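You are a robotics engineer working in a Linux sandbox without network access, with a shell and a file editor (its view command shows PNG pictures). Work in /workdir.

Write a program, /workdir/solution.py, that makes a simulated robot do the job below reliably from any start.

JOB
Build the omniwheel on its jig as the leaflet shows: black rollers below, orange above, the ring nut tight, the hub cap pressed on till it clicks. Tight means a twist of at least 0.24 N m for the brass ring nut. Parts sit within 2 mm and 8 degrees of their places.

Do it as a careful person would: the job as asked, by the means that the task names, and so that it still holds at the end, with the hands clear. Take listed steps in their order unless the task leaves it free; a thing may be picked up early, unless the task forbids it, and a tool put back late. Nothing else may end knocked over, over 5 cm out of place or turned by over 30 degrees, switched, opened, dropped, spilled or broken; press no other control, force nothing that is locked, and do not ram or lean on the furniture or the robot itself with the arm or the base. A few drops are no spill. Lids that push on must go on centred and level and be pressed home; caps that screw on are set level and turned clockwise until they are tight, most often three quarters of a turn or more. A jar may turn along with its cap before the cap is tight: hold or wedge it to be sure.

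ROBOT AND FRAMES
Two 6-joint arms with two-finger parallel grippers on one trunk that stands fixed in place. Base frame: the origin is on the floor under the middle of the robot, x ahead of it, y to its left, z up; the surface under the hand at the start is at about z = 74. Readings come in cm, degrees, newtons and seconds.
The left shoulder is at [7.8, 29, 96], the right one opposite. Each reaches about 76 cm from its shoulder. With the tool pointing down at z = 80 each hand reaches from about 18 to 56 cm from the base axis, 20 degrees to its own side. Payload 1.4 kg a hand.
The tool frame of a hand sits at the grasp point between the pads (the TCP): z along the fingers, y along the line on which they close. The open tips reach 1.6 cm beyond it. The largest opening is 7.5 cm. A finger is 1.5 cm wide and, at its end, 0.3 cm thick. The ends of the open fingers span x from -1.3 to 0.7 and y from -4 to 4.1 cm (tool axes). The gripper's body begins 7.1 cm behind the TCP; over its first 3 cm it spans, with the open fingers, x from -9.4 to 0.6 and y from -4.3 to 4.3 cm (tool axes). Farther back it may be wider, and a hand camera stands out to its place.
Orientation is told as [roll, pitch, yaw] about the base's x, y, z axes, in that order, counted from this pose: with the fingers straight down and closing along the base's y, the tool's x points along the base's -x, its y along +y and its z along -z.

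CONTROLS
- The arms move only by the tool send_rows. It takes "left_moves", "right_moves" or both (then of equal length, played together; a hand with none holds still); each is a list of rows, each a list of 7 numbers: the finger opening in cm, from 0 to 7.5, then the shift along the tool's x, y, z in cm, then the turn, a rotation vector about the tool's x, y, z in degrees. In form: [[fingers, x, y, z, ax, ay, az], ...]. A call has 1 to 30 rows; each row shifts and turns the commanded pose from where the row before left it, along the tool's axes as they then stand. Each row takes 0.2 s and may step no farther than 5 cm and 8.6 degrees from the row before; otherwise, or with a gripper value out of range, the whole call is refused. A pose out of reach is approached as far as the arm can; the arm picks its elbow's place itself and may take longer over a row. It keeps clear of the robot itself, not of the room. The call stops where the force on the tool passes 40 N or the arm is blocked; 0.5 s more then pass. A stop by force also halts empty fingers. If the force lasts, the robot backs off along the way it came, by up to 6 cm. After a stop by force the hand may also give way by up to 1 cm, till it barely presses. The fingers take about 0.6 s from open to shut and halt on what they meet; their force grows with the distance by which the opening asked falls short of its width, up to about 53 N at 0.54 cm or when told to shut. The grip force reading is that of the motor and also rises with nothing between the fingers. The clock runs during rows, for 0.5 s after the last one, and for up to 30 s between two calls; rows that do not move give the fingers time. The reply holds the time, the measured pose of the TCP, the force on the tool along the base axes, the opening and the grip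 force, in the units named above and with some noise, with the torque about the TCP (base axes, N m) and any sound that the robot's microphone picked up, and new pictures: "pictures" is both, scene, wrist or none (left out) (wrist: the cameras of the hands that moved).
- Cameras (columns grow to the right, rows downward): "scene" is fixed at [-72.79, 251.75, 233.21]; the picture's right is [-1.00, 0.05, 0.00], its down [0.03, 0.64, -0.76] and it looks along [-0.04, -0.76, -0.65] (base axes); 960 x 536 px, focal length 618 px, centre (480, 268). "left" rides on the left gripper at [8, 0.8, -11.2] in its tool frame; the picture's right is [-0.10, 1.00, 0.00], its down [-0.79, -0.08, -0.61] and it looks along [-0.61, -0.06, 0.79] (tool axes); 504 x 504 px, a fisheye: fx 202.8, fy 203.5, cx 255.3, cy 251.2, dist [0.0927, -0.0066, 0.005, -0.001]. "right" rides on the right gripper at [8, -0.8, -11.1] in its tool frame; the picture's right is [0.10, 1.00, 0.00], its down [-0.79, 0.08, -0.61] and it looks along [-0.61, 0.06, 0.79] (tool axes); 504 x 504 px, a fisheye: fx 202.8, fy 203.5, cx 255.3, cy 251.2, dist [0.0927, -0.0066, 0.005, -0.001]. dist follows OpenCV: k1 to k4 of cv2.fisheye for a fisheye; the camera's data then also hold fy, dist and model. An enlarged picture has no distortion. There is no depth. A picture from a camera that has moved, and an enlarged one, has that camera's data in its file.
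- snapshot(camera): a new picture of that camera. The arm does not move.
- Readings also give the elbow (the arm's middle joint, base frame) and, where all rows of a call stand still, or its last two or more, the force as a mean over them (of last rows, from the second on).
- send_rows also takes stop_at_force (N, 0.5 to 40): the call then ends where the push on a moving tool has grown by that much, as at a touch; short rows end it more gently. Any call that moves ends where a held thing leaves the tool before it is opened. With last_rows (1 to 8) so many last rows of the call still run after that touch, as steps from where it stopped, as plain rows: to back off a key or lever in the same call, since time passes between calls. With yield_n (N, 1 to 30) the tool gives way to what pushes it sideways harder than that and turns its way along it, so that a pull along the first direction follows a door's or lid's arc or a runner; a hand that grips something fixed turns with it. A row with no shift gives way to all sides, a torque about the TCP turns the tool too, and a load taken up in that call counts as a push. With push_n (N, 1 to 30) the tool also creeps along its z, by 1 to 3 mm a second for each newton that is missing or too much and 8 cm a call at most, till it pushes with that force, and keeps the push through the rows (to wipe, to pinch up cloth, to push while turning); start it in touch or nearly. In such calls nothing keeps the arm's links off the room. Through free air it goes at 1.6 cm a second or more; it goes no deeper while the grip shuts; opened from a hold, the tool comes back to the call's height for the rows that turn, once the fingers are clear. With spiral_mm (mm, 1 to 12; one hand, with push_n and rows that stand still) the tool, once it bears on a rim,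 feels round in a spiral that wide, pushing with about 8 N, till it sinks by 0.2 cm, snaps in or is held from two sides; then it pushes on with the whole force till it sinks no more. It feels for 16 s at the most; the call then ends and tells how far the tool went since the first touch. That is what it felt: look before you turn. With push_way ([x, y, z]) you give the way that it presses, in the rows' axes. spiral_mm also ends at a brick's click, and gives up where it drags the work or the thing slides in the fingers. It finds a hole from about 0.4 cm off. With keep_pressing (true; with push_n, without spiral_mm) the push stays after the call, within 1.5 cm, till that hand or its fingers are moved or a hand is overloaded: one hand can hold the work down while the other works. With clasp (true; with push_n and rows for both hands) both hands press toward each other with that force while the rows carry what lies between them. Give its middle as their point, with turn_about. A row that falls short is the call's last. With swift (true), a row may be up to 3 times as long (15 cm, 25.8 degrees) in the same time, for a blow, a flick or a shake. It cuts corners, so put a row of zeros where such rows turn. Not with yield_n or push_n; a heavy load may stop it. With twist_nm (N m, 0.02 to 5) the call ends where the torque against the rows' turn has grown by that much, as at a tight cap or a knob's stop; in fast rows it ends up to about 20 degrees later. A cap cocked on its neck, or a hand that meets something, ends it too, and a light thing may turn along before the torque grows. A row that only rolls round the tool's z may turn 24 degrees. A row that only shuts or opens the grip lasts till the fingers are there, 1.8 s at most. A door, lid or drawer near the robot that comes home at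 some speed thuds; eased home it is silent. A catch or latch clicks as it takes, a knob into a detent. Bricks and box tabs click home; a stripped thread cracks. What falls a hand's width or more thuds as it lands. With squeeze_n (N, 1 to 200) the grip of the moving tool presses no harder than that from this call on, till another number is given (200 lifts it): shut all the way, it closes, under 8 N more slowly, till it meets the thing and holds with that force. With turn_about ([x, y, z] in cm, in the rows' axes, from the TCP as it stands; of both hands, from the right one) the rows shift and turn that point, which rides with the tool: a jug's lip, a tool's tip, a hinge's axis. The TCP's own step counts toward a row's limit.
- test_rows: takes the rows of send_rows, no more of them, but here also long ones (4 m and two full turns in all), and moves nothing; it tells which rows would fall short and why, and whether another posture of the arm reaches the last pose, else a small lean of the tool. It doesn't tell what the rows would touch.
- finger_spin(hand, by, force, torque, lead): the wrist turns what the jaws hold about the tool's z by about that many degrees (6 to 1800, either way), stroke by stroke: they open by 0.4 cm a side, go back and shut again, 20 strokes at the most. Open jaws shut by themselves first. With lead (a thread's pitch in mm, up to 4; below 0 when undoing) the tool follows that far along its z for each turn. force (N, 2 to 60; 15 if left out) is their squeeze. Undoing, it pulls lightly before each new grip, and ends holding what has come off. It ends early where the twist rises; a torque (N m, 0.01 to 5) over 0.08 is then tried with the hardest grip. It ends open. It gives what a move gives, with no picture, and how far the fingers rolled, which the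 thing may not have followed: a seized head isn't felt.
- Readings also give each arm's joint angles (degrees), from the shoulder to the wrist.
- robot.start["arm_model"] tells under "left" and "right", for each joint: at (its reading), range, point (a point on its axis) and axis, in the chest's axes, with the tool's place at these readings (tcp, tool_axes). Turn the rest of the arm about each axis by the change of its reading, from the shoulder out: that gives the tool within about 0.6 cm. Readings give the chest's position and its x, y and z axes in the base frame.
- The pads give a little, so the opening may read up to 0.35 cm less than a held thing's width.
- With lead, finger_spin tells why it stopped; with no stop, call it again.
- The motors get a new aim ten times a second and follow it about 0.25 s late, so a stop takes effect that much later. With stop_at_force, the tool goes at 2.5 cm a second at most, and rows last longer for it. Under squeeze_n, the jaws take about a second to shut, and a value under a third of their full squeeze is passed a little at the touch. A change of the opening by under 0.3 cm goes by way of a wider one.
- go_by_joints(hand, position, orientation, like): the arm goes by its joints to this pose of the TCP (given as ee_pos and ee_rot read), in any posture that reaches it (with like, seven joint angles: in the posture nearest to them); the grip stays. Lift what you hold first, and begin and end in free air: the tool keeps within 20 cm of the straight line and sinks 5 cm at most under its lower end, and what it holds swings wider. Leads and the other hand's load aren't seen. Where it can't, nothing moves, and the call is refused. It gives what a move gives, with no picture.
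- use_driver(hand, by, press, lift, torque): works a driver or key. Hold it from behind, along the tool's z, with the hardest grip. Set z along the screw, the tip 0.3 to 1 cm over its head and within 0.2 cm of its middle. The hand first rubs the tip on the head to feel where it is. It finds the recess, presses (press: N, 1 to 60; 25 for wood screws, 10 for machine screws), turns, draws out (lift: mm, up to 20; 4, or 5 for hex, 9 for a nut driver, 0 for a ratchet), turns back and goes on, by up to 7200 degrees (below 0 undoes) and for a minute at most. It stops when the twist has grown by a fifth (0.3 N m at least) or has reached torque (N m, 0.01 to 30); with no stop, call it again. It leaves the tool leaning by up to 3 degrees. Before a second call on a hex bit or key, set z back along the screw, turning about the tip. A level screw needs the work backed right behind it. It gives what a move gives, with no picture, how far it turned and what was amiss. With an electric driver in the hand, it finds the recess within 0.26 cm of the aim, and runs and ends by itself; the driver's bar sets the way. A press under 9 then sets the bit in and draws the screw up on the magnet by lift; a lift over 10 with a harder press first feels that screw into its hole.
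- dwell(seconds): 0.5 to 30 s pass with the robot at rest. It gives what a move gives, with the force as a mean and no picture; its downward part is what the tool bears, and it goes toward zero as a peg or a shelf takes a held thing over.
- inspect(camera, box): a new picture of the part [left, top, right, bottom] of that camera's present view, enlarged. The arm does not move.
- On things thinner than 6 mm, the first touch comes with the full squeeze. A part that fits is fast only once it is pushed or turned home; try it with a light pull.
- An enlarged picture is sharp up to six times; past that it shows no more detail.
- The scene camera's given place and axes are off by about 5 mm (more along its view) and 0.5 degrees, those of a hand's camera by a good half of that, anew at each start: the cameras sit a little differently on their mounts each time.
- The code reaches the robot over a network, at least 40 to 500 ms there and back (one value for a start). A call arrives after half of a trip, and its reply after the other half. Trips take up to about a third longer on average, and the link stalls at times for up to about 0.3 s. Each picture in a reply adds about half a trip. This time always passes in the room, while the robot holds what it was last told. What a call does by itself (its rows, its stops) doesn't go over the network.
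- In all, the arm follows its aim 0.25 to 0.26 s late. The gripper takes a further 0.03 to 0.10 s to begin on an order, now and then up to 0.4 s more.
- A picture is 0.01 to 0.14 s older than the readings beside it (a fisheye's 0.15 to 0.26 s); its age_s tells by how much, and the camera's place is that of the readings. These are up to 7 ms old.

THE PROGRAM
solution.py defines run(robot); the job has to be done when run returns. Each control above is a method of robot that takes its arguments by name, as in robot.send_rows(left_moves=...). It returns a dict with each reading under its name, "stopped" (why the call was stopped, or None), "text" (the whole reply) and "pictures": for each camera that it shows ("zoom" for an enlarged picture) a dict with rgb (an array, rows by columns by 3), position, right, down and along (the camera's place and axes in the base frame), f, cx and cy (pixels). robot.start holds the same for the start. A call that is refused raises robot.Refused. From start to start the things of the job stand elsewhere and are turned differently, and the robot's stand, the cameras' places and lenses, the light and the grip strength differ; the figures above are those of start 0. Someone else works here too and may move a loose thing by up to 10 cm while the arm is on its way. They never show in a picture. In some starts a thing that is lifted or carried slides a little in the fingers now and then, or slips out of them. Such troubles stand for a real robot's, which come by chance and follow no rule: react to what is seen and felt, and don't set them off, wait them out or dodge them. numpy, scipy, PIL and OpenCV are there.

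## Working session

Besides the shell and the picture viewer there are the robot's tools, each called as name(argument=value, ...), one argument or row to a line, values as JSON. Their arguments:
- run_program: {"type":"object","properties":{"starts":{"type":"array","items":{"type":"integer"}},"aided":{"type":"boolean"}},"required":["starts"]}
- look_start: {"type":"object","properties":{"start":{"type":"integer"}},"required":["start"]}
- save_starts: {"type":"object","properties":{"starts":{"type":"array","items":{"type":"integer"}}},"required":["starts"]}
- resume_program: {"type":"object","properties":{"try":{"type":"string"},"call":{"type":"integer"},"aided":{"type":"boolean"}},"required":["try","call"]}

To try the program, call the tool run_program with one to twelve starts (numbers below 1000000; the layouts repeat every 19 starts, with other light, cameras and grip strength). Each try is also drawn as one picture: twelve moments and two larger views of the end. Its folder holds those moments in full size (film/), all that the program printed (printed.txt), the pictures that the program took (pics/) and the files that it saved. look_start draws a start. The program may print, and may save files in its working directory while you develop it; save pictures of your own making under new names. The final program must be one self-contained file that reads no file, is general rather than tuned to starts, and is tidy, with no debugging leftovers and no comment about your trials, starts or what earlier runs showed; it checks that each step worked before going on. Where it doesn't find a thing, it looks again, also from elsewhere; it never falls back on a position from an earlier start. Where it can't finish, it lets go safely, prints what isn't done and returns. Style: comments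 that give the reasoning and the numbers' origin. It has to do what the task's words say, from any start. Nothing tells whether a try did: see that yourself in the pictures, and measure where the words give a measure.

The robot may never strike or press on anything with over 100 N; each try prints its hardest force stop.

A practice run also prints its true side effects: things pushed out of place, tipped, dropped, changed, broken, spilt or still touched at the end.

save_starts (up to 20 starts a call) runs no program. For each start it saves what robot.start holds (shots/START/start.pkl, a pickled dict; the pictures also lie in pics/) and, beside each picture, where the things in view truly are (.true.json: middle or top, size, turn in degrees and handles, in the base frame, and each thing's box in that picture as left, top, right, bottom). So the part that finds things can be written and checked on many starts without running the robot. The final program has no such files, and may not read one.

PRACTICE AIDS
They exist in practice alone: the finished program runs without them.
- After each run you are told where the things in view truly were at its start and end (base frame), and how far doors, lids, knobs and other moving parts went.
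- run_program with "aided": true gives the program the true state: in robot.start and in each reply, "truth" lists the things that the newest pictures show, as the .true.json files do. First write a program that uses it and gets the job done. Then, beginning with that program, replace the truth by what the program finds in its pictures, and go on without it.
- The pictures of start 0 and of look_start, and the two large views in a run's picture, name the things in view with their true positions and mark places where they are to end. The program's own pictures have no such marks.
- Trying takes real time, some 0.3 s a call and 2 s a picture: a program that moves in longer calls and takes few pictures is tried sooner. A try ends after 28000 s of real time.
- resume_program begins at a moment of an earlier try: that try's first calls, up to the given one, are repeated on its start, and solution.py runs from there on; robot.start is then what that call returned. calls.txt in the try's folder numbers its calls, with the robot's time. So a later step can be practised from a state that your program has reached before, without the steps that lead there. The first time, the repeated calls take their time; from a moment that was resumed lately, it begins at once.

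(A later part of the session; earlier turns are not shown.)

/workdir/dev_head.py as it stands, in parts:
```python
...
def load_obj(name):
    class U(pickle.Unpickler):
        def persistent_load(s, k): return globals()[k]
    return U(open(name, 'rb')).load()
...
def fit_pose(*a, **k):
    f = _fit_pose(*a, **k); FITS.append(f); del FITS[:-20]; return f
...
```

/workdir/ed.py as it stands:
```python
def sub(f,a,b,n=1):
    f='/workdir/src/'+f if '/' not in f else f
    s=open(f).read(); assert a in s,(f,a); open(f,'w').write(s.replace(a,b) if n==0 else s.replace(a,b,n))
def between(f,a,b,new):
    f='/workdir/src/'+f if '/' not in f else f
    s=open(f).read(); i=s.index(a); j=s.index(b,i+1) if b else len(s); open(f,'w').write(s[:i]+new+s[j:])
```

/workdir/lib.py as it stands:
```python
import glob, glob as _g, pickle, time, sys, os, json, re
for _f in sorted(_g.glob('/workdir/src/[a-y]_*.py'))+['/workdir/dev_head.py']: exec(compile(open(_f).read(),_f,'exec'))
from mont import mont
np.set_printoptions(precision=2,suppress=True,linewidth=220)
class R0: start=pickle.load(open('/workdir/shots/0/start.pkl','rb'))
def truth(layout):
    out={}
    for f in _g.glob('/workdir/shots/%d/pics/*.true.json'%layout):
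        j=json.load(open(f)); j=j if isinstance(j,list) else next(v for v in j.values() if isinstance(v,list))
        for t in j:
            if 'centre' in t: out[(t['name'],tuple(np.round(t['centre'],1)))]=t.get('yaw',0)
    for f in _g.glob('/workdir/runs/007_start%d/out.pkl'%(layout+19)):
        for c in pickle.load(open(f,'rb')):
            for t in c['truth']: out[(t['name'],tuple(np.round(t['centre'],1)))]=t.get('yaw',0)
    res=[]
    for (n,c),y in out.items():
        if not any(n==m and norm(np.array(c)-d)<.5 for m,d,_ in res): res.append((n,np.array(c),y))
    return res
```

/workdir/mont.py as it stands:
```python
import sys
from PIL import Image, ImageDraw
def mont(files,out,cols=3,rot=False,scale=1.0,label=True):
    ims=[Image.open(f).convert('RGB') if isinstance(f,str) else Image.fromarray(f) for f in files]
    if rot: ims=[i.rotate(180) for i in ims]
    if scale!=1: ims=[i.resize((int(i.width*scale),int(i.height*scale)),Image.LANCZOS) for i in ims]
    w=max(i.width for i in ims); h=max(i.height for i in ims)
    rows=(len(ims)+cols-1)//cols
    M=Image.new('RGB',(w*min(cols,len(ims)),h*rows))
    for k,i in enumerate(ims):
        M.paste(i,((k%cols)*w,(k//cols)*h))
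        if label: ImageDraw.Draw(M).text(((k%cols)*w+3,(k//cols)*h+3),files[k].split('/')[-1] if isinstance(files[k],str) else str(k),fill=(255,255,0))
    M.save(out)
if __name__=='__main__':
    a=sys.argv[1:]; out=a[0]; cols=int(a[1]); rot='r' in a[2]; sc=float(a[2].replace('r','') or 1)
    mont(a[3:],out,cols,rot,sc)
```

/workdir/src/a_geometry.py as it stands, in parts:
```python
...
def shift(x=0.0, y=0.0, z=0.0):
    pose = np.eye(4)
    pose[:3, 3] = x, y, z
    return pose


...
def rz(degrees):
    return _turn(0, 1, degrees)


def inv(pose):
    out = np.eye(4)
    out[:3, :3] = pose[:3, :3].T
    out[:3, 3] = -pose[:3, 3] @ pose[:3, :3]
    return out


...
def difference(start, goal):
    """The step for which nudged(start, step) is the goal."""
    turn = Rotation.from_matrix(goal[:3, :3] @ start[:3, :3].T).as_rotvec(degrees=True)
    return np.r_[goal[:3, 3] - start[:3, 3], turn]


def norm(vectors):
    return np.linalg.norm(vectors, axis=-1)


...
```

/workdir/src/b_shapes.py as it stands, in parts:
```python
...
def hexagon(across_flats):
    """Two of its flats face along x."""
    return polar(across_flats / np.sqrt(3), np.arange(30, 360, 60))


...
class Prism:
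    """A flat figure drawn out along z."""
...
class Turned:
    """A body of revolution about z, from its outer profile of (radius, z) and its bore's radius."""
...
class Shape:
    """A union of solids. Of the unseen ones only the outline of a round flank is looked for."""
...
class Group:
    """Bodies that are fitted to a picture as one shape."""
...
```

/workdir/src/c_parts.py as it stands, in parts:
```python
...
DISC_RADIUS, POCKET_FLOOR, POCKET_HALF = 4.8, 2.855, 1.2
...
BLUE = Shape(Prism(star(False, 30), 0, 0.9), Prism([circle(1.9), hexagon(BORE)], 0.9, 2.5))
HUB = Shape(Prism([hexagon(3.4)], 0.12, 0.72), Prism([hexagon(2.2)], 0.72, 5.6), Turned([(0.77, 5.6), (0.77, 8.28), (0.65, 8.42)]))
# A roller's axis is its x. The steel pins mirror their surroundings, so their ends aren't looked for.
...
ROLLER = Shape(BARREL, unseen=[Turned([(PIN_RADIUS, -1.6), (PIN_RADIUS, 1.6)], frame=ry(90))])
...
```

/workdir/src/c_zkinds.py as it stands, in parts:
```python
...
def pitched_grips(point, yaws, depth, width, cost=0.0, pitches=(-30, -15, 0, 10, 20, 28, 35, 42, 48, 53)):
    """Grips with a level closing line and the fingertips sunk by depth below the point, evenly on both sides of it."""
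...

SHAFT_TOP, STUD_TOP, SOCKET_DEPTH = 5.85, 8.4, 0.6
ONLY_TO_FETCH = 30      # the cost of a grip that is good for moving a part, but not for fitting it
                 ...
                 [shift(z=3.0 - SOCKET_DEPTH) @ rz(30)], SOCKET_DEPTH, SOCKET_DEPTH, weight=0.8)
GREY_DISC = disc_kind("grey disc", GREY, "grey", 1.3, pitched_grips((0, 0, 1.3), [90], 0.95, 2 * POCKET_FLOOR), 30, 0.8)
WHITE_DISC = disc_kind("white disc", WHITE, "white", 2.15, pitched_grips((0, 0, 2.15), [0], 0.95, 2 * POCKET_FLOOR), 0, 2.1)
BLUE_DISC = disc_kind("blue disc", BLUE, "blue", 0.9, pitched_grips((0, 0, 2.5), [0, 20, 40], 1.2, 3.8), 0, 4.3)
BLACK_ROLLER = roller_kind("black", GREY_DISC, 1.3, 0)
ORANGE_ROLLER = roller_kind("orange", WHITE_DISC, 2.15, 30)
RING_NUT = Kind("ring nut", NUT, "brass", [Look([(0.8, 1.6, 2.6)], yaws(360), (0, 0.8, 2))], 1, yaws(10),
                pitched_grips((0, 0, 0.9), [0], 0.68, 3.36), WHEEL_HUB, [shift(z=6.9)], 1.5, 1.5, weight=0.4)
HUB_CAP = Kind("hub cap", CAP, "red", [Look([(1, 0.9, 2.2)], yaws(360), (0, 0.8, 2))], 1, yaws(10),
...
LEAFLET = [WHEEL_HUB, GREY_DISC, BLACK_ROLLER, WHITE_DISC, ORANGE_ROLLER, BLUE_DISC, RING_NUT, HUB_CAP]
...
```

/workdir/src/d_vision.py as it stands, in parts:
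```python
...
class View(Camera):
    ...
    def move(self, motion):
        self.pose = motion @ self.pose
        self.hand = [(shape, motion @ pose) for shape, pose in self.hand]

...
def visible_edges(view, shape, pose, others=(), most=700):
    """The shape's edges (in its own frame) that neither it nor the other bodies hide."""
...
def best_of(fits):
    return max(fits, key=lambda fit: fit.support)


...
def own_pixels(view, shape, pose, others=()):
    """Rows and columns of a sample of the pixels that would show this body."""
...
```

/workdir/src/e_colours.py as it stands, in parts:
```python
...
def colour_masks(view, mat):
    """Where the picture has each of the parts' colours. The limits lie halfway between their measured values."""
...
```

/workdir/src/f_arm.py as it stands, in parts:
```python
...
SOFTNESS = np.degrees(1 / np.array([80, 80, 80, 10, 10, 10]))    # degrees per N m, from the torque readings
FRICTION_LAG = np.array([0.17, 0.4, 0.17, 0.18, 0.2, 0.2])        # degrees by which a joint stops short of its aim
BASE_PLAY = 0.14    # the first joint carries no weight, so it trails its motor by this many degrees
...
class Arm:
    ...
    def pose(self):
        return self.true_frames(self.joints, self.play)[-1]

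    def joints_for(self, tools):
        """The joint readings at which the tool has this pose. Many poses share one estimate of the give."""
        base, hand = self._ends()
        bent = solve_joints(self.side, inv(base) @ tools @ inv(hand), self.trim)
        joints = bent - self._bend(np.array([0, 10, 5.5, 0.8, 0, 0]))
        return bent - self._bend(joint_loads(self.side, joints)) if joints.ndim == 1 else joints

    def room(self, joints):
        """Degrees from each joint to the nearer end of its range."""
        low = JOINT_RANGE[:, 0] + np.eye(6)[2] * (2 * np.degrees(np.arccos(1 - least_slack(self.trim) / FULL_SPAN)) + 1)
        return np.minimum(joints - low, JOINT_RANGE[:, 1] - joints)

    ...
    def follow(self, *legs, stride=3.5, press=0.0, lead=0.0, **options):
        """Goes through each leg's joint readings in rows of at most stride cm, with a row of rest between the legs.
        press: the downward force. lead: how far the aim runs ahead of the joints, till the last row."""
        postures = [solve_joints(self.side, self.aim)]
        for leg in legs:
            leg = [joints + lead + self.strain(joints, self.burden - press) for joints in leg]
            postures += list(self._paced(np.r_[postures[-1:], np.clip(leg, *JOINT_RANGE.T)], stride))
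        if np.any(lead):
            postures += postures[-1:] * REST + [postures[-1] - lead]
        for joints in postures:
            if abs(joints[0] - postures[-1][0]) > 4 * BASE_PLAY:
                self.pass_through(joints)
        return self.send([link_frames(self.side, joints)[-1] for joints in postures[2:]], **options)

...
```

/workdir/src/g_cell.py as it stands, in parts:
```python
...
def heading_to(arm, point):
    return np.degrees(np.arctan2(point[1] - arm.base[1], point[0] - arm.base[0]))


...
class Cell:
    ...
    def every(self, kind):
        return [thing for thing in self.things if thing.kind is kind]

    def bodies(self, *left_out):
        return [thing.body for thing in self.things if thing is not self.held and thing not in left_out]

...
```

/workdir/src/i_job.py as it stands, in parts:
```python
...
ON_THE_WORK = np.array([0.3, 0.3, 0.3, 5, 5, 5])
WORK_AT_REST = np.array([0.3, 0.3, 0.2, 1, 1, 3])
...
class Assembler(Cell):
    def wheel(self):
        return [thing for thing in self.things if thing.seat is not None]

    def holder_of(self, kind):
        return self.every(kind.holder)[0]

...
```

```bash
cd /workdir && cat > t13.py <<'EOF'
from lib import *
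G=[]
for f in glob.glob('runs/027_*/exp.pkl'): G+=pickle.load(open(f,'rb'))
v,k,q0,qg,q,bur,d,e=[np.array([g[i] for g in G]) for i in range(8)]
dq=qg-q0; r=q-qg
for V in range(4):
    print('variant',V)
    for K in ([0],[1],[2,3],[4],[5]):
        m=(v==V)&np.isin(k,K); print(K,'rms',np.sqrt((e[m,:3]**2).mean(0)),'mean',e[m,:3].mean(0),'ok',((norm(e[m,:2])<.07)&(np.abs(e[m,2])<.105)).mean().round(2),(norm(e[m,:2])<.07).mean().round(2))
    for lo,hi in ((0,.07),(.07,.15),(.15,.3),(.3,.8),(.8,30)):
        o=[]
        for j in range(6):
            m=(v==V)&(np.abs(dq[:,j])>=lo)&(np.abs(dq[:,j])<hi); x=r[m,j]*np.sign(dq[m,j]); o.append('%5.2f±%.2f'%(x.mean(),x.std()) if m.sum()>3 else '     -    ')
        print('  ',lo,*o)
EOF
python t13.py
```

```text
variant 0
[0] rms [0.1  0.1  0.23] mean [-0.05  0.04 -0.16] ok 0.02 0.22
[1] rms [0.08 0.07 0.2 ] mean [-0.03  0.03 -0.1 ] ok 0.1 0.38
[2, 3] rms [0.07 0.06 0.18] mean [-0.05  0.02 -0.07] ok 0.22 0.39
[4] rms [0.06 0.05 0.12] mean [-0.03  0.02  0.06] ok 0.18 0.4
[5] rms [0.06 0.04 0.17] mean [-0.04  0.02  0.08] ok 0.3 0.62
   0 -0.02±0.07 -0.04±0.09  0.00±0.23 -0.00±0.23 -0.03±0.05 -0.02±0.06
   0.07 -0.03±0.08 -0.13±0.22 -0.05±0.31 -0.08±0.20 -0.08±0.08 -0.06±0.07
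   0.15  0.00±0.09 -0.15±0.10 -0.07±0.45 -0.07±0.27 -0.15±0.09 -0.12±0.10
   0.3  0.01±0.07 -0.19±0.21 -0.05±0.31 -0.14±0.23 -0.23±0.11 -0.14±0.14
   0.8      -     -0.28±0.19 -0.09±0.45 -0.08±0.29      -          -    
variant 1
[0] rms [0.12 0.08 0.19] mean [-0.07  0.   -0.12] ok 0.05 0.22
[1] rms [0.11 0.07 0.17] mean [-0.06  0.   -0.09] ok 0.08 0.32
[2, 3] rms [0.09 0.08 0.15] mean [-0.05  0.01 -0.08] ok 0.34 0.49
[4] rms [0.07 0.06 0.11] mean [-0.05  0.02 -0.01] ok 0.22 0.32
[5] rms [0.08 0.05 0.15] mean [-0.05  0.02 -0.01] ok 0.28 0.38
   0 -0.02±0.07  0.00±0.10  0.04±0.19  0.00±0.19 -0.03±0.05 -0.01±0.06
   0.07 -0.03±0.08 -0.07±0.11  0.00±0.27 -0.06±0.14 -0.07±0.08 -0.06±0.08
   0.15  0.02±0.07 -0.09±0.28 -0.14±0.21 -0.11±0.15 -0.14±0.10 -0.11±0.10
   0.3  0.03±0.11 -0.11±0.20 -0.11±0.40 -0.16±0.37 -0.14±0.15 -0.04±0.10
   0.8  0.05±0.07 -0.20±0.35 -0.11±0.63 -0.10±0.33      -     -0.08±0.09
variant 2
[0] rms [0.12 0.16 0.21] mean [-0.05  0.03 -0.12] ok 0.15 0.2
[1] rms [0.11 0.14 0.14] mean [-0.04  0.03 -0.07] ok 0.18 0.35
[2, 3] rms [0.12 0.13 0.15] mean [-0.05  0.03 -0.07] ok 0.26 0.4
[4] rms [0.08 0.09 0.11] mean [-0.05  0.04 -0.  ] ok 0.28 0.32
[5] rms [0.09 0.08 0.14] mean [-0.06  0.05 -0.01] ok 0.3 0.38
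   0 -0.02±0.07  0.02±0.23  0.10±0.27 -0.05±0.18 -0.02±0.06 -0.03±0.07
   0.07 -0.04±0.08 -0.05±0.10 -0.02±0.22 -0.03±0.21 -0.07±0.08 -0.06±0.08
   0.15  0.02±0.08 -0.15±0.11 -0.11±0.24 -0.12±0.23 -0.16±0.10 -0.10±0.11
   0.3  0.02±0.08 -0.15±0.18 -0.15±0.45 -0.17±0.42 -0.19±0.12 -0.03±0.12
   0.8      -     -0.12±0.52  0.09±0.69 -0.02±0.37      -          -    
variant 3
[0] rms [0.07 0.09 0.12] mean [-0.02  0.02 -0.05] ok 0.25 0.32
[1] rms [0.05 0.06 0.14] mean [-0.02  0.02 -0.05] ok 0.52 0.57
[2, 3] rms [0.06 0.05 0.09] mean [-0.03  0.01 -0.03] ok 0.51 0.57
[4] rms [0.07 0.07 0.12] mean [-0.06  0.03 -0.03] ok 0.28 0.38
[5] rms [0.08 0.06 0.11] mean [-0.05  0.03 -0.03] ok 0.3 0.35
   0 -0.02±0.08 -0.03±0.08  0.06±0.31 -0.08±0.18 -0.02±0.06 -0.01±0.08
   0.07 -0.05±0.09 -0.07±0.11 -0.07±0.39 -0.04±0.22 -0.05±0.07 -0.04±0.09
   0.15  0.01±0.12 -0.06±0.21 -0.12±0.24 -0.08±0.30 -0.07±0.12 -0.07±0.10
   0.3  0.04±0.11 -0.04±0.23 -0.02±0.35 -0.01±0.32 -0.13±0.16 -0.10±0.15
   0.8      -      0.09±0.33  0.09±0.53  0.01±0.31      -          -    
```

```bash
cd /workdir && cat >> t13.py <<'EOF'
print()
good=(qg[:,3]<80)&(qg[:,2]>45)&(np.abs(qg[:,4]-90)<50)
print(good.mean())
for V in (0,2,3):
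    print('variant',V)
    for K in ([0],[1],[2,3],[4],[5]):
        m=good&(v==V)&np.isin(k,K); print(K,m.sum(),'rms',np.sqrt((e[m,:3]**2).mean(0)),'mean',e[m,:3].mean(0),'ok',((norm(e[m,:2])<.07)&(np.abs(e[m,2])<.105)).mean().round(2),(norm(e[m,:2])<.07).mean().round(2))
    print('bias',np.median(r[good&(v==V)],0))
    for lo,hi in ((0.04,.15),(.15,.3),(.3,30)):
        o=[]
        for j in range(6):
            m=good&(v==V)&(np.abs(dq[:,j])>=lo)&(np.abs(dq[:,j])<hi); x=r[m,j]*np.sign(dq[m,j]); o.append('%5.2f±%.2f'%(np.median(x),1.48*np.median(abs(x-np.median(x)))) if m.sum()>3 else '     -    ')
        print('  ',lo,*o)
EOF
python t13.py | tail -32
```

```text
0.925
variant 0
[0] 37 rms [0.1  0.08 0.23] mean [-0.05  0.02 -0.16] ok 0.03 0.24
[1] 37 rms [0.08 0.06 0.19] mean [-0.03  0.02 -0.11] ok 0.11 0.41
[2, 3] 74 rms [0.07 0.05 0.18] mean [-0.05  0.02 -0.09] ok 0.24 0.42
[4] 37 rms [0.07 0.05 0.12] mean [-0.03  0.02  0.07] ok 0.19 0.41
[5] 37 rms [0.06 0.04 0.14] mean [-0.04  0.02  0.1 ] ok 0.3 0.65
bias [ 0.01 -0.02  0.12 -0.02  0.03 -0.01]
   0.04 -0.02±0.08 -0.07±0.13 -0.10±0.23 -0.11±0.15 -0.06±0.04 -0.05±0.06
   0.15  0.01±0.08 -0.16±0.07 -0.16±0.13 -0.10±0.12 -0.17±0.06 -0.14±0.08
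   0.3 -0.02±0.06 -0.23±0.17 -0.06±0.29 -0.10±0.22 -0.22±0.10 -0.16±0.18
variant 2
[0] 37 rms [0.07 0.1  0.18] mean [-0.03  0.01 -0.1 ] ok 0.16 0.22
[1] 37 rms [0.06 0.08 0.14] mean [-0.02  0.01 -0.07] ok 0.19 0.38
[2, 3] 74 rms [0.05 0.07 0.12] mean [-0.03  0.01 -0.06] ok 0.28 0.43
[4] 37 rms [0.07 0.08 0.09] mean [-0.05  0.03  0.  ] ok 0.3 0.32
[5] 37 rms [0.08 0.07 0.1 ] mean [-0.05  0.04  0.01] ok 0.3 0.38
bias [ 0.01 -0.02  0.13 -0.04  0.03  0.02]
   0.04 -0.05±0.06 -0.06±0.08 -0.07±0.16 -0.03±0.13 -0.08±0.05 -0.07±0.07
   0.15  0.05±0.09 -0.14±0.09 -0.14±0.15 -0.16±0.16 -0.19±0.10 -0.13±0.09
   0.3  0.04±0.05 -0.15±0.16 -0.06±0.36 -0.05±0.28 -0.21±0.13 -0.04±0.14
variant 3
[0] 37 rms [0.07 0.09 0.12] mean [-0.02  0.02 -0.05] ok 0.24 0.32
[1] 37 rms [0.05 0.06 0.09] mean [-0.02  0.01 -0.03] ok 0.54 0.59
[2, 3] 74 rms [0.06 0.05 0.08] mean [-0.02  0.01 -0.02] ok 0.53 0.59
[4] 37 rms [0.07 0.07 0.1 ] mean [-0.06  0.04 -0.04] ok 0.27 0.38
[5] 37 rms [0.08 0.06 0.1 ] mean [-0.05  0.03 -0.03] ok 0.3 0.35
bias [ 0.04 -0.04  0.13 -0.02  0.   -0.  ]
   0.04 -0.06±0.07 -0.07±0.07  0.01±0.24 -0.08±0.19 -0.04±0.06 -0.05±0.08
   0.15  0.02±0.12 -0.10±0.12 -0.19±0.13 -0.18±0.19 -0.10±0.14 -0.08±0.11
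   0.3  0.03±0.13 -0.04±0.16  0.01±0.29 -0.02±0.21 -0.15±0.05 -0.07±0.13
```

```bash
cd /workdir && cat > t14.py <<'EOF'
from lib import *
for f in sorted(glob.glob('runs/02[67]_*/log.pkl')):
    G=[l for l in pickle.load(open(f,'rb')) if l[0]=='glide' and not l[-1].get('press')]
    side,q0,qg,q,bur,d,e=[np.array([g[i] for g in G]) for i in range(2,9)]; slow=np.array(['stride' in g[-1] for g in G])
    r=q-qg;dq=qg-q0
    for s in (1,-1):
        m=(side==s)&(np.abs(e[:,2])<.45)&(qg[:,2]>50)&(qg[:,3]<82)
        if m.sum()<10: continue
        b=[np.linalg.lstsq(np.c_[np.ones(m.sum()),np.tanh(dq[m,j]/.15)],np.clip(r[m,j],-.6,.6),rcond=None)[0] for j in range(6)]
        h=np.radians(-side*qg[:,0]); rad=e[:,0]*np.cos(h)+e[:,1]*np.sin(h)
        print(f[5:16],s,m.sum(),'bias',np.array(b)[:,0],'short',np.array(b)[:,1],'lower rad %.2f'%rad[m&slow].mean(), 'dq',dq[m&slow].mean(0)[1:4],r[m&slow].mean(0)[1:4])
EOF
python t14.py
```

```text
026_start0/ 1 226 bias [ 0.01 -0.01  0.08 -0.12  0.01 -0.01] short [ 0.   -0.18 -0.1  -0.16 -0.11 -0.06] lower rad 0.04 dq [ 1.71  0.48 -2.14] [-0.29  0.    0.03]
026_start0/ -1 131 bias [-0.01  0.05 -0.02 -0.02 -0.01  0.02] short [ 0.   -0.2  -0.11 -0.11 -0.14 -0.17] lower rad 0.06 dq [ 1.05  0.89 -1.87] [-0.14 -0.07  0.04]
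026_start1/ 1 79 bias [ 0.02 -0.02  0.14  0.02  0.01  0.01] short [-0.01 -0.21 -0.08 -0.11 -0.1  -0.1 ] lower rad -0.04 dq [ 1.15  0.64 -1.83] [-0.19  0.1   0.1 ]
026_start1/ -1 300 bias [-0.03  0.01 -0.02 -0.06 -0.03  0.03] short [-0.01 -0.18 -0.13 -0.16 -0.15 -0.15] lower rad 0.03 dq [ 1.01  0.45 -1.45] [-0.13 -0.09  0.11]
026_start13 1 87 bias [0.   0.03 0.01 0.01 0.03 0.  ] short [-0.   -0.2  -0.08 -0.09 -0.15 -0.13] lower rad -0.03 dq [ 1.57  0.68 -2.28] [-0.17 -0.01  0.24]
026_start13 -1 14 bias [ 0.03  0.12  0.1  -0.06  0.01 -0.03] short [-0.03 -0.08 -0.32 -0.14 -0.05 -0.1 ] lower rad nan dq [nan nan nan] [nan nan nan]
026_start8/ 1 155 bias [ 0.01 -0.    0.05  0.05  0.01 -0.02] short [-0.04 -0.2  -0.12 -0.15 -0.15 -0.16] lower rad -0.03 dq [ 1.6   0.53 -2.16] [-0.21  0.11  0.02]
026_start8/ -1 163 bias [-0.03  0.01  0.01 -0.08  0.01  0.01] short [-0.04 -0.28 -0.26 -0.27 -0.15 -0.14] lower rad 0.11 dq [ 1.02  0.37 -1.17] [-0.19 -0.06 -0.09]
027_start1/ 1 216 bias [ 0.02 -0.03  0.18 -0.08  0.02 -0.01] short [-0.01 -0.09 -0.03 -0.06 -0.1  -0.08] lower rad -0.07 dq [ 0.35  0.9  -1.32] [-0.12  0.22 -0.05]
027_start13 1 240 bias [ 0.02  0.01  0.09 -0.05  0.01  0.02] short [-0.03 -0.14 -0.04 -0.07 -0.18 -0.11] lower rad -0.04 dq [ 0.31  0.98 -1.31] [-0.11  0.11 -0.01]
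027_start4/ 1 192 bias [0.01 0.03 0.04 0.01 0.01 0.01] short [-0.01 -0.14 -0.09 -0.09 -0.13 -0.11] lower rad -0.04 dq [ 0.28  1.02 -1.37] [-0.07  0.03  0.07]
027_start8/ 1 229 bias [ 0.   -0.03  0.14 -0.01  0.   -0.01] short [-0.   -0.14 -0.05 -0.07 -0.14 -0.1 ] lower rad -0.07 dq [ 0.4   0.9  -1.35] [-0.16  0.15  0.04]/workdir/t14.py:11: RuntimeWarning: Mean of empty slice.
  print(f[5:16],s,m.sum(),'bias',np.array(b)[:,0],'short',np.array(b)[:,1],'lower rad %.2f'%rad[m&slow].mean(), 'dq',dq[m&slow].mean(0)[1:4],r[m&slow].mean(0)[1:4])
numpy/_core/_methods.py:144: RuntimeWarning: invalid value encountered in scalar divide
  ret = ret.dtype.type(ret / rcount)
numpy/_core/_methods.py:136: RuntimeWarning: invalid value encountered in divide
  ret = um.true_divide(
```

```bash
cd /workdir && python - <<'EOF'
from ed import *
sub('f_arm.py',"            postures += postures[-1:] * REST + [postures[-1] - lead]","            postures += [postures[-1], postures[-1] - lead]")
sub('f_arm.py',"np.array([0.17, 0.4, 0.17, 0.18, 0.2, 0.2])       ","np.array([0.2, 0.55, 0.25, 0.27, 0.33, 0.3])      ")
sub('c_parts.py',"HUB = Shape(Prism([hexagon(3.4)], 0.12, 0.72), Prism([hexagon(2.2)], 0.72, 5.6), Turned([(0.77, 5.6), (0.77, 8.28), (0.65, 8.42)]))","HUB = Shape(Prism([hexagon(3.4)], 0.05, 0.65), Prism([hexagon(2.2)], 0.65, 5.53), Turned([(0.77, 5.53), (0.77, 8.21), (0.65, 8.35)]))")
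sub('c_zkinds.py',"2 * POCKET_FLOOR), 30, 0.8)","2 * POCKET_FLOOR), 30, 0.7)")
sub('c_zkinds.py',"2 * POCKET_FLOOR), 0, 2.1)","2 * POCKET_FLOOR), 0, 2.0)")
sub('c_zkinds.py',"pitched_grips((0, 0, 2.5), [0, 20, 40], 1.2, 3.8), 0, 4.3)","pitched_grips((0, 0, 2.5), [90], 1.2, 3.5), 0, 4.18)")
sub('c_zkinds.py',"[shift(z=6.9)], 1.5, 1.5","[shift(z=6.7)], 1.7, 1.7")
EOF
grep -h RELEASE runs/026_start*/notes.txt | cut -c1-90 | awk 'NR%2==0' | head -40; grep -h -A12 'PLAN blue' runs/026_start*/notes.txt | grep fingers
cat > t15.py <<'EOF'
from lib import *
import collections
def nominal(c,extra=None):
    for kind in LEAFLET:
        for t in c.every(kind):
            if t.seat is not None: t.pose=c.holder_of(kind).pose@kind.seats[t.seat]
def sight(c,view):
    parts=c.wheel() if len(c.wheel())>1 else [c.things[0]]+c.wheel()
    base=c.things[0].pose@shift(z=4)
    g=Group([(p.kind.shape,inv(base)@p.pose) for p in parts]); others=[t.body for t in c.things if t not in parts]
    f=best_of(fit_pose(view,g,base@rz(y),WORK_AT_REST,others,.35) for y in (-2.5,0,2.5))
    view.move(base@inv(f.pose)); return f,difference(base,f.pose)
if __name__=='__main__':
    R=collections.defaultdict(list)
    for run in ('026_start1','026_start8','026_start0'):
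        for p in sorted(glob.glob('runs/%s/h[0-9]*.pkl'%run)):
            c,view,holder=load_obj(p)
            if c.held: continue
            nominal(c); t0=time.time(); f,d=sight(c,view); R['all'].append(np.r_[f.support,d,time.time()-t0])
            for t in [c.things[0]]+c.wheel():
                n=len(visible_edges(view,t.kind.shape,t.pose,c.bodies(t)))
                if n<60: continue
                ft=fit_pose(view,t.kind.shape,t.pose,[.05,.05,.3,1,1,3],c.bodies(t),.2)
                if ft.support>.4: R[t.kind.name].append(np.r_[ft.support,difference(np.eye(4),inv(t.pose)@ft.pose)])
    for k,v in R.items(): v=np.array(v); print(k,len(v),np.median(v,0),v.std(0),v[:,0].min().round(2))
EOF
python t15.py
```

```text
[240 362]   RELEASE at [-0.06  0.    0.38] [-0.03  0.12  0.14] drop 0.0
[298 454]   RELEASE at [-0.05  0.06  0.4 ] [-0.53 -0.45  2.69] drop 0.28
[347 530]   RELEASE at [-0.    0.02  0.36] [ 0.06 -0.04  0.05] drop 0.34
[393 602]   RELEASE at [ 0.   -0.13  1.44] [-0.18  0.25  0.04] drop 1.22
[461 698]   RELEASE at [0.01 0.02 0.08] [0.13 0.21 0.1 ] drop 0.0
[515 782]   RELEASE at [-0.13 -0.01  0.26] [-0.61  0.88 -0.75] drop 0.25
[613 920]   RELEASE at [ 0.02 -0.01  0.33] [-0.22  0.26  0.32] drop 0.27
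[690 1036]   RELEASE at [0.07 0.13 0.77] [ 0.31 -0.13 -0.13] drop 0.77
[148 218]   RELEASE at [-0.    0.03  0.19] [0.46 0.07 0.1 ] drop 0.0
[199 294]   RELEASE at [ 0.06 -0.04  0.47] [ 0.29 -0.17 -0.89] drop 0.38
[263 379]   RELEASE at [-0.13 -0.    0.46] [-0.17 -0.47 -0.1 ] drop 0.3
[334 491]   RELEASE at [-0.04  0.01  0.36] [-0.08  0.15 -0.34] drop 0.26
[397 586]   RELEASE at [-0.09  0.06  0.46] [-0.1   0.73  0.15] drop 0.29
[450 658]   RELEASE at [ 0.04 -0.01  0.6 ] [ 0.24 -0.22 -0.11] drop 0.45
[517 745]   RELEASE at [-0.   -0.08  1.14] [-0.2  -0.16  0.13] drop 1.04
[583 828]   RELEASE at [-0.03 -0.07  0.06] [0.02 0.91 0.29] drop 0.0
[945 1340]   RELEASE at [0.13 0.   0.49] [ 0.51 -0.78  0.15] drop 0.0
[221 361]   RELEASE at [-0.02  0.    0.17] [ 0.14  0.38 -0.06] drop 0.0
[299 474]   RELEASE at [-0.08 -0.06  0.28] [-0.15 -0.28  0.62] drop 0.29
[345 549]   RELEASE at [-0.05 -0.06  0.49] [ 0.1  -0.31 -1.82] drop 0.42
[115 146]   RELEASE at [0.   0.08 0.18] [ 0.62  0.15 -0.56] drop 0.0
[182 234]   RELEASE at [-0.04 -0.06  0.26] [ 0.25 -0.16 -0.16] drop 0.22
[237 320]   RELEASE at [-0.02 -0.04  0.22] [ 0.04 -6.08 -4.25] drop 0.22
[294 396]   RELEASE at [ 0.09 -0.04  0.29] [-0.09 -0.06  1.1 ] drop 0.22
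[374 508]   RELEASE at [0.02 0.03 0.09] [ 0.5  -0.17  0.83] drop 0.0
[425 585]   RELEASE at [ 0.01 -0.11  0.4 ] [-0.32  0.1   0.5 ] drop 0.33
[493 683]   RELEASE at [-0.08 -0.01  0.55] [-0.39  0.06 -0.15] drop 0.54
[568 788]   RELEASE at [-0.12 -0.06  1.04] [-0.32  0.13 -0.06] drop 0.97
[662 904]   RELEASE at [ 0.06 -0.01  0.71] [ 0.41 -0.1   0.51] drop 0.0
[706 1058]    fingers 0 -> 3.66 15.9
[573 813]    fingers 0 -> 3.63 15.8
[580 804]    fingers 0 -> 3.89 19.1
all 102 [ 0.59 -0.11  0.01  0.18  0.05  0.13  0.16  0.29] [0.07 0.08 0.1  0.12 0.23 0.23 1.52 0.07] 0.44
jig 102 [ 0.78  0.04  0.   -0.1   0.08  0.31 -0.12] [0.07 0.04 0.05 0.07 0.5  0.6  1.48] 0.55
hub 90 [ 0.58 -0.01  0.    0.03 -0.07 -0.08 -0.19] [0.06 0.02 0.01 0.04 0.17 0.16 0.85] 0.44
grey disc 64 [ 0.67 -0.    0.   -0.    0.01 -0.07  0.01] [0.06 0.01 0.01 0.03 0.32 0.23 0.35] 0.62
black roller 102 [ 0.57  0.    0.02  0.   -0.    0.09 -0.03] [0.08 0.03 0.02 0.05 0.01 0.37 0.69] 0.41
white disc 46 [ 0.65 -0.   -0.    0.01 -0.04 -0.02 -0.  ] [0.04 0.01 0.01 0.02 0.1  0.14 0.08] 0.58
orange roller 119 [ 0.68  0.01  0.01  0.01 -0.   -0.01  0.01] [0.07 0.03 0.02 0.04 0.01 0.41 0.54] 0.53
blue disc 6 [ 0.71  0.    0.   -0.02 -0.06 -0.17 -0.05] [0.02 0.   0.   0.01 0.15 0.09 0.12] 0.68
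ring nut 2 [ 0.65  0.01 -0.01 -0.01 -0.17  0.05  0.17] [0.03 0.01 0.01 0.01 0.02 0.07 0.14] 0.62
```

```bash
cd /workdir && python - <<'EOF'
from ed import *
sub('c_parts.py',"0.05, 0.65), Prism([hexagon(2.2)], 0.65, 5.53), Turned([(0.77, 5.53), (0.77, 8.21), (0.65, 8.35)]))","0, 0.62), Prism([hexagon(2.2)], 0.62, 5.5), Turned([(0.77, 5.5), (0.77, 8.18), (0.65, 8.32)]))")
sub('c_zkinds.py',"5.85, 8.4, 0.6","5.7, 8.32, 0.55")
EOF
cat > t16.py <<'EOF'
from t15 import *
R=collections.defaultdict(list)
for run in ('026_start1','026_start8','026_start0','026_start13','023_start4','023_start7'):
    for p in sorted(glob.glob('runs/%s/h[0-9]*.pkl'%run)):
        try: c,view,holder=load_obj(p)
        except Exception as e: continue
        if c.held or holder.kind not in (GREY_DISC,WHITE_DISC): continue
        nominal(c); f,d=sight(c,view); kind=BLACK_ROLLER if holder.kind is GREY_DISC else ORANGE_ROLLER
        m=colour_masks(view,c.working.mat); val=view.smooth.max(2)
        for k,S in enumerate(holder.pose@kind.seats):
            t=[t for t in c.every(kind) if norm(t.pose[:3,3]-S[:3,3])<.6]
            others=c.bodies(*t)
            ft=fit_pose(view,ROLLER,S,ON_THE_WORK,others,.25); f0=fit_pose(view,ROLLER,S,[.06,.06,.03,.5,.5,1.5],others,.12)
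            px=own_pixels(view,ROLLER,S,others); dv=np.median(val[own_pixels(view,holder.kind.shape,holder.pose,c.bodies(holder))])
            if len(px[0])<30: continue
            R[kind.name,bool(t)].append([int(run.split('t')[-1]),int(p[-7:-4]),k,ft.support,f0.support,m[kind.colour][px].mean(),(val[px]<.55*dv).mean(),len(px[0]),*difference(S,ft.pose)[2:3]])
for k,v in R.items():
    v=np.array(v); print(k,len(v)); print(np.percentile(v[:,3:],[0,3,10,50,90,97,100],axis=0))
    if 'black' in k[0]: print(v[np.argsort(v[:,6]*(1 if k[1] else -1))[:5]])
EOF
python t16.py
```

```text
('black roller', False) 122
[[  0.07   0.02   0.     0.    38.    -0.43]
 [  0.11   0.03   0.     0.    97.41  -0.36]
 [  0.16   0.07   0.01   0.01 110.4   -0.17]
 [  0.23   0.16   0.11   0.19 216.5    0.02]
 [  0.35   0.21   0.63   0.75 239.9    0.27]
 [  0.38   0.28   0.77   0.92 244.     0.44]
 [  0.48   0.3    0.98   0.93 247.     0.5 ]]
[[  0.   303.     4.     0.35   0.18   0.56   0.93 232.     0.27]
 [  0.   326.     4.     0.33   0.17   0.57   0.93 231.     0.27]
 [ 13.   324.     4.     0.25   0.19   0.54   0.93 234.     0.12]
 [  0.   271.     4.     0.32   0.18   0.54   0.93 233.     0.34]
 [ 13.   282.     4.     0.24   0.21   0.55   0.92 233.     0.28]]
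('black roller', True) 178
[[  0.41   0.13   0.7    0.59  90.    -0.2 ]
 [  0.42   0.38   0.83   0.88 106.55  -0.17]
 [  0.47   0.44   0.9    0.92 168.7   -0.12]
 [  0.6    0.59   0.96   0.97 234.    -0.01]
 [  0.69   0.69   0.98   0.98 245.     0.18]
 [  0.72   0.72   0.99   0.98 248.69   0.3 ]
 [  0.78   0.79   1.     0.99 254.     0.54]]
[[ 13.   385.     1.     0.54   0.49   0.88   0.59  93.     0.07]
 [ 13.   385.     3.     0.59   0.57   0.97   0.77 232.    -0.01]
 [ 13.   418.     1.     0.53   0.48   0.88   0.78  98.     0.11]
 [  0.   372.     0.     0.63   0.6    0.84   0.85 103.     0.03]
 [ 13.   416.     5.     0.72   0.71   0.94   0.86 195.    -0.01]]
('orange roller', False) 85
[[  0.07   0.01   0.     0.    32.    -0.36]
 [  0.11   0.02   0.     0.    44.56  -0.28]
 [  0.16   0.03   0.     0.02  68.8   -0.24]
 [  0.23   0.16   0.     0.14 216.    -0.1 ]
 [  0.36   0.28   0.     0.37 235.     0.29]
 [  0.45   0.38   0.     0.59 237.48   0.44]
 [  0.53   0.47   0.     0.64 239.     0.81]]
('orange roller', True) 124
[[  0.52   0.54   0.78   0.    48.    -0.14]
 [  0.55   0.56   0.86   0.    79.9   -0.11]
 [  0.59   0.6    0.89   0.02 201.6   -0.08]
 [  0.67   0.66   0.94   0.08 229.5   -0.01]
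 [  0.73   0.72   0.97   0.19 240.7    0.06]
 [  0.76   0.76   0.98   0.22 244.     0.14]
 [  0.79   0.77   0.98   0.24 245.     0.54]]
```

```bash
cd /workdir && grep -E 'STROKE|NUT|PRESS|inspect' runs/026_start1/notes.txt | tail -15 | cut -c1-170; python - <<'EOF'
from lib import *
for l in pickle.load(open('runs/026_start1/log.pkl','rb')):
    if l[0]=='call' and l[1]==920: print(l[4]['stopped'])
for l in pickle.load(open('runs/026_start8/log.pkl','rb')):
    if l[0]=='call' and l[1] in(611,798): print(l[4]['stopped'],l[4]['right_finger_gap'],l[4]['right_gripper_force'])
for run in ('026_start1','026_start8','026_start0','026_start13'):
    c=load_obj(sorted(glob.glob('runs/%s/state*.pkl'%run))[-1]); ax=c.things[0].pose[:3,3]+[0,0,2.45+7]
    for arm in c.arms:
        o=[]
        for g in pitched_grips((0,0,.9),[0],.68,3.36,0,(0,5,10,15,20,28)):
            a=np.arange(-180,180,5); tools=shift(*ax)@rz(heading_to(arm,ax))@np.array([rz(x) for x in a])@g.tool
            ok=arm.room(arm.joints_for(tools)).min(1)>2; o.append(''.join('#' if k else '.' for k in ok[::3]))
        print(run[4:],arm.name[0],arm.errors[9].round(1),*o)
EOF
```

```text
[891 1262] STROKE 23 [-2.5 -2.5 -0.3] [ 0.02 -0.05  0.09] [ 0.03 -0.02 -0.01] 3.32
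[895 1267] NUT 0.63 [-0.18 -0.17  7.01] 0.47
[903 1279] STROKE 24 [-3.7 -2.6  0.3] [-0.02 -0.08  0.12] [0.02 0.01 0.09] 3.18
[907 1283] NUT 0.61 [-0.16 -0.17  6.93] 0.53
[910 1291] STROKE 25 [-4.1 -3.6  0. ] [-0.03 -0.06  0.  ] [ 0.03 -0.1   0.03] 3.34
[914 1296] NUT 0.63 [-0.2  -0.14  6.97] 0.62
[920 1305] STROKE 26 [1.3 2.  2.5] [-0.01  0.    0.11] [-0.32  0.09  0.12] 3.28
[925 1313]   inspect [0.64 0.64 0.22 0.15] [-0.   -0.09 -0.16  0.61  0.11  0.01]
[946 1342] PRESS 4 [3.  2.  3.7] [ 0.01  0.11  0.69 -0.66  0.12  0.12] [-0.13 -0.09 -0.37 -0.1   0.1  -0.16] 
[947 1343] PRESS 8 [0.  0.  6.6] [-0.09  0.24  0.65 -0.46  0.02  0.12] [-0.17 -0.18 -0.49 -0.18  0.4  -0.2 ] 
[948 1345] PRESS 12 [-1.5  0.5  9.9] [-0.2   0.62  0.33  0.09  0.12  0.01] [-0.19 -0.34 -0.7  -0.59  0.85 -0.27] 
[949 1346] PRESS 16 [-1.6 -0.3 14.2] [ 0.06  0.7   0.39  0.24  0.35 -0.04] [-0.36 -0.27 -0.83 -0.94  1.   -0.1 ] 
[950 1347] PRESS 20 [ 0.6  0.3 19. ] [0.01 0.72 0.62 0.3  0.48 0.  ] [-0.46 -0.41 -0.98 -1.16  1.22 -0.25] 
[951 1349] PRESS 24 [-0.9 -0.7  3.3] [-0.11  0.62  0.2  -0.59  0.21  0.  ] [ 0.08 -0.13 -0.52 -0.27  0.12 -0.23] 
[957 1355]   inspect [0.7 0.7 0.7 0.7] [-0.   -0.11  0.04  0.89  1.77  0.16]
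stopped in row 11 (right hand): the torque grew by the amount asked; the commanded pose is now the measured one
stopped in row 14 (right hand): the held thing left the tool; the commanded pose is now the measured one 1.03 0.1
stopped in row 5 (right hand): the held thing left the tool; the commanded pose is now the measured one 1.6 0.1
start1 l -2.2 ........................ ........................ ........................ ........................ ........................ .........#######........
start1 r -2.0 ....###..........###.... ....#####......#####.... ....################.... .....###############.... .....##############..... ......#############.....
start8 l -1.0 ....####.........####... .....######...######.... .....###############.... .....###############.... ......##############.... ......#############.....
start8 r 2.3 ........................ ........................ ........................ ........................ ..........#####......... ........#########.......
start0 l -0.8 ....#################... .....###############.... .....###############.... .....###############.... .....###############.... ......##############....
start0 r 5.0 ........................ ........................ ........................ ........................ ........................ ...........####.........
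start13 l -0.4 ....#################... .....###############.... .....###############.... .....###############.... .....###############.... .....###############....
start13 r 1.4 ........................ ........................ ........................ ........................ ........................ ..........#####.........
```

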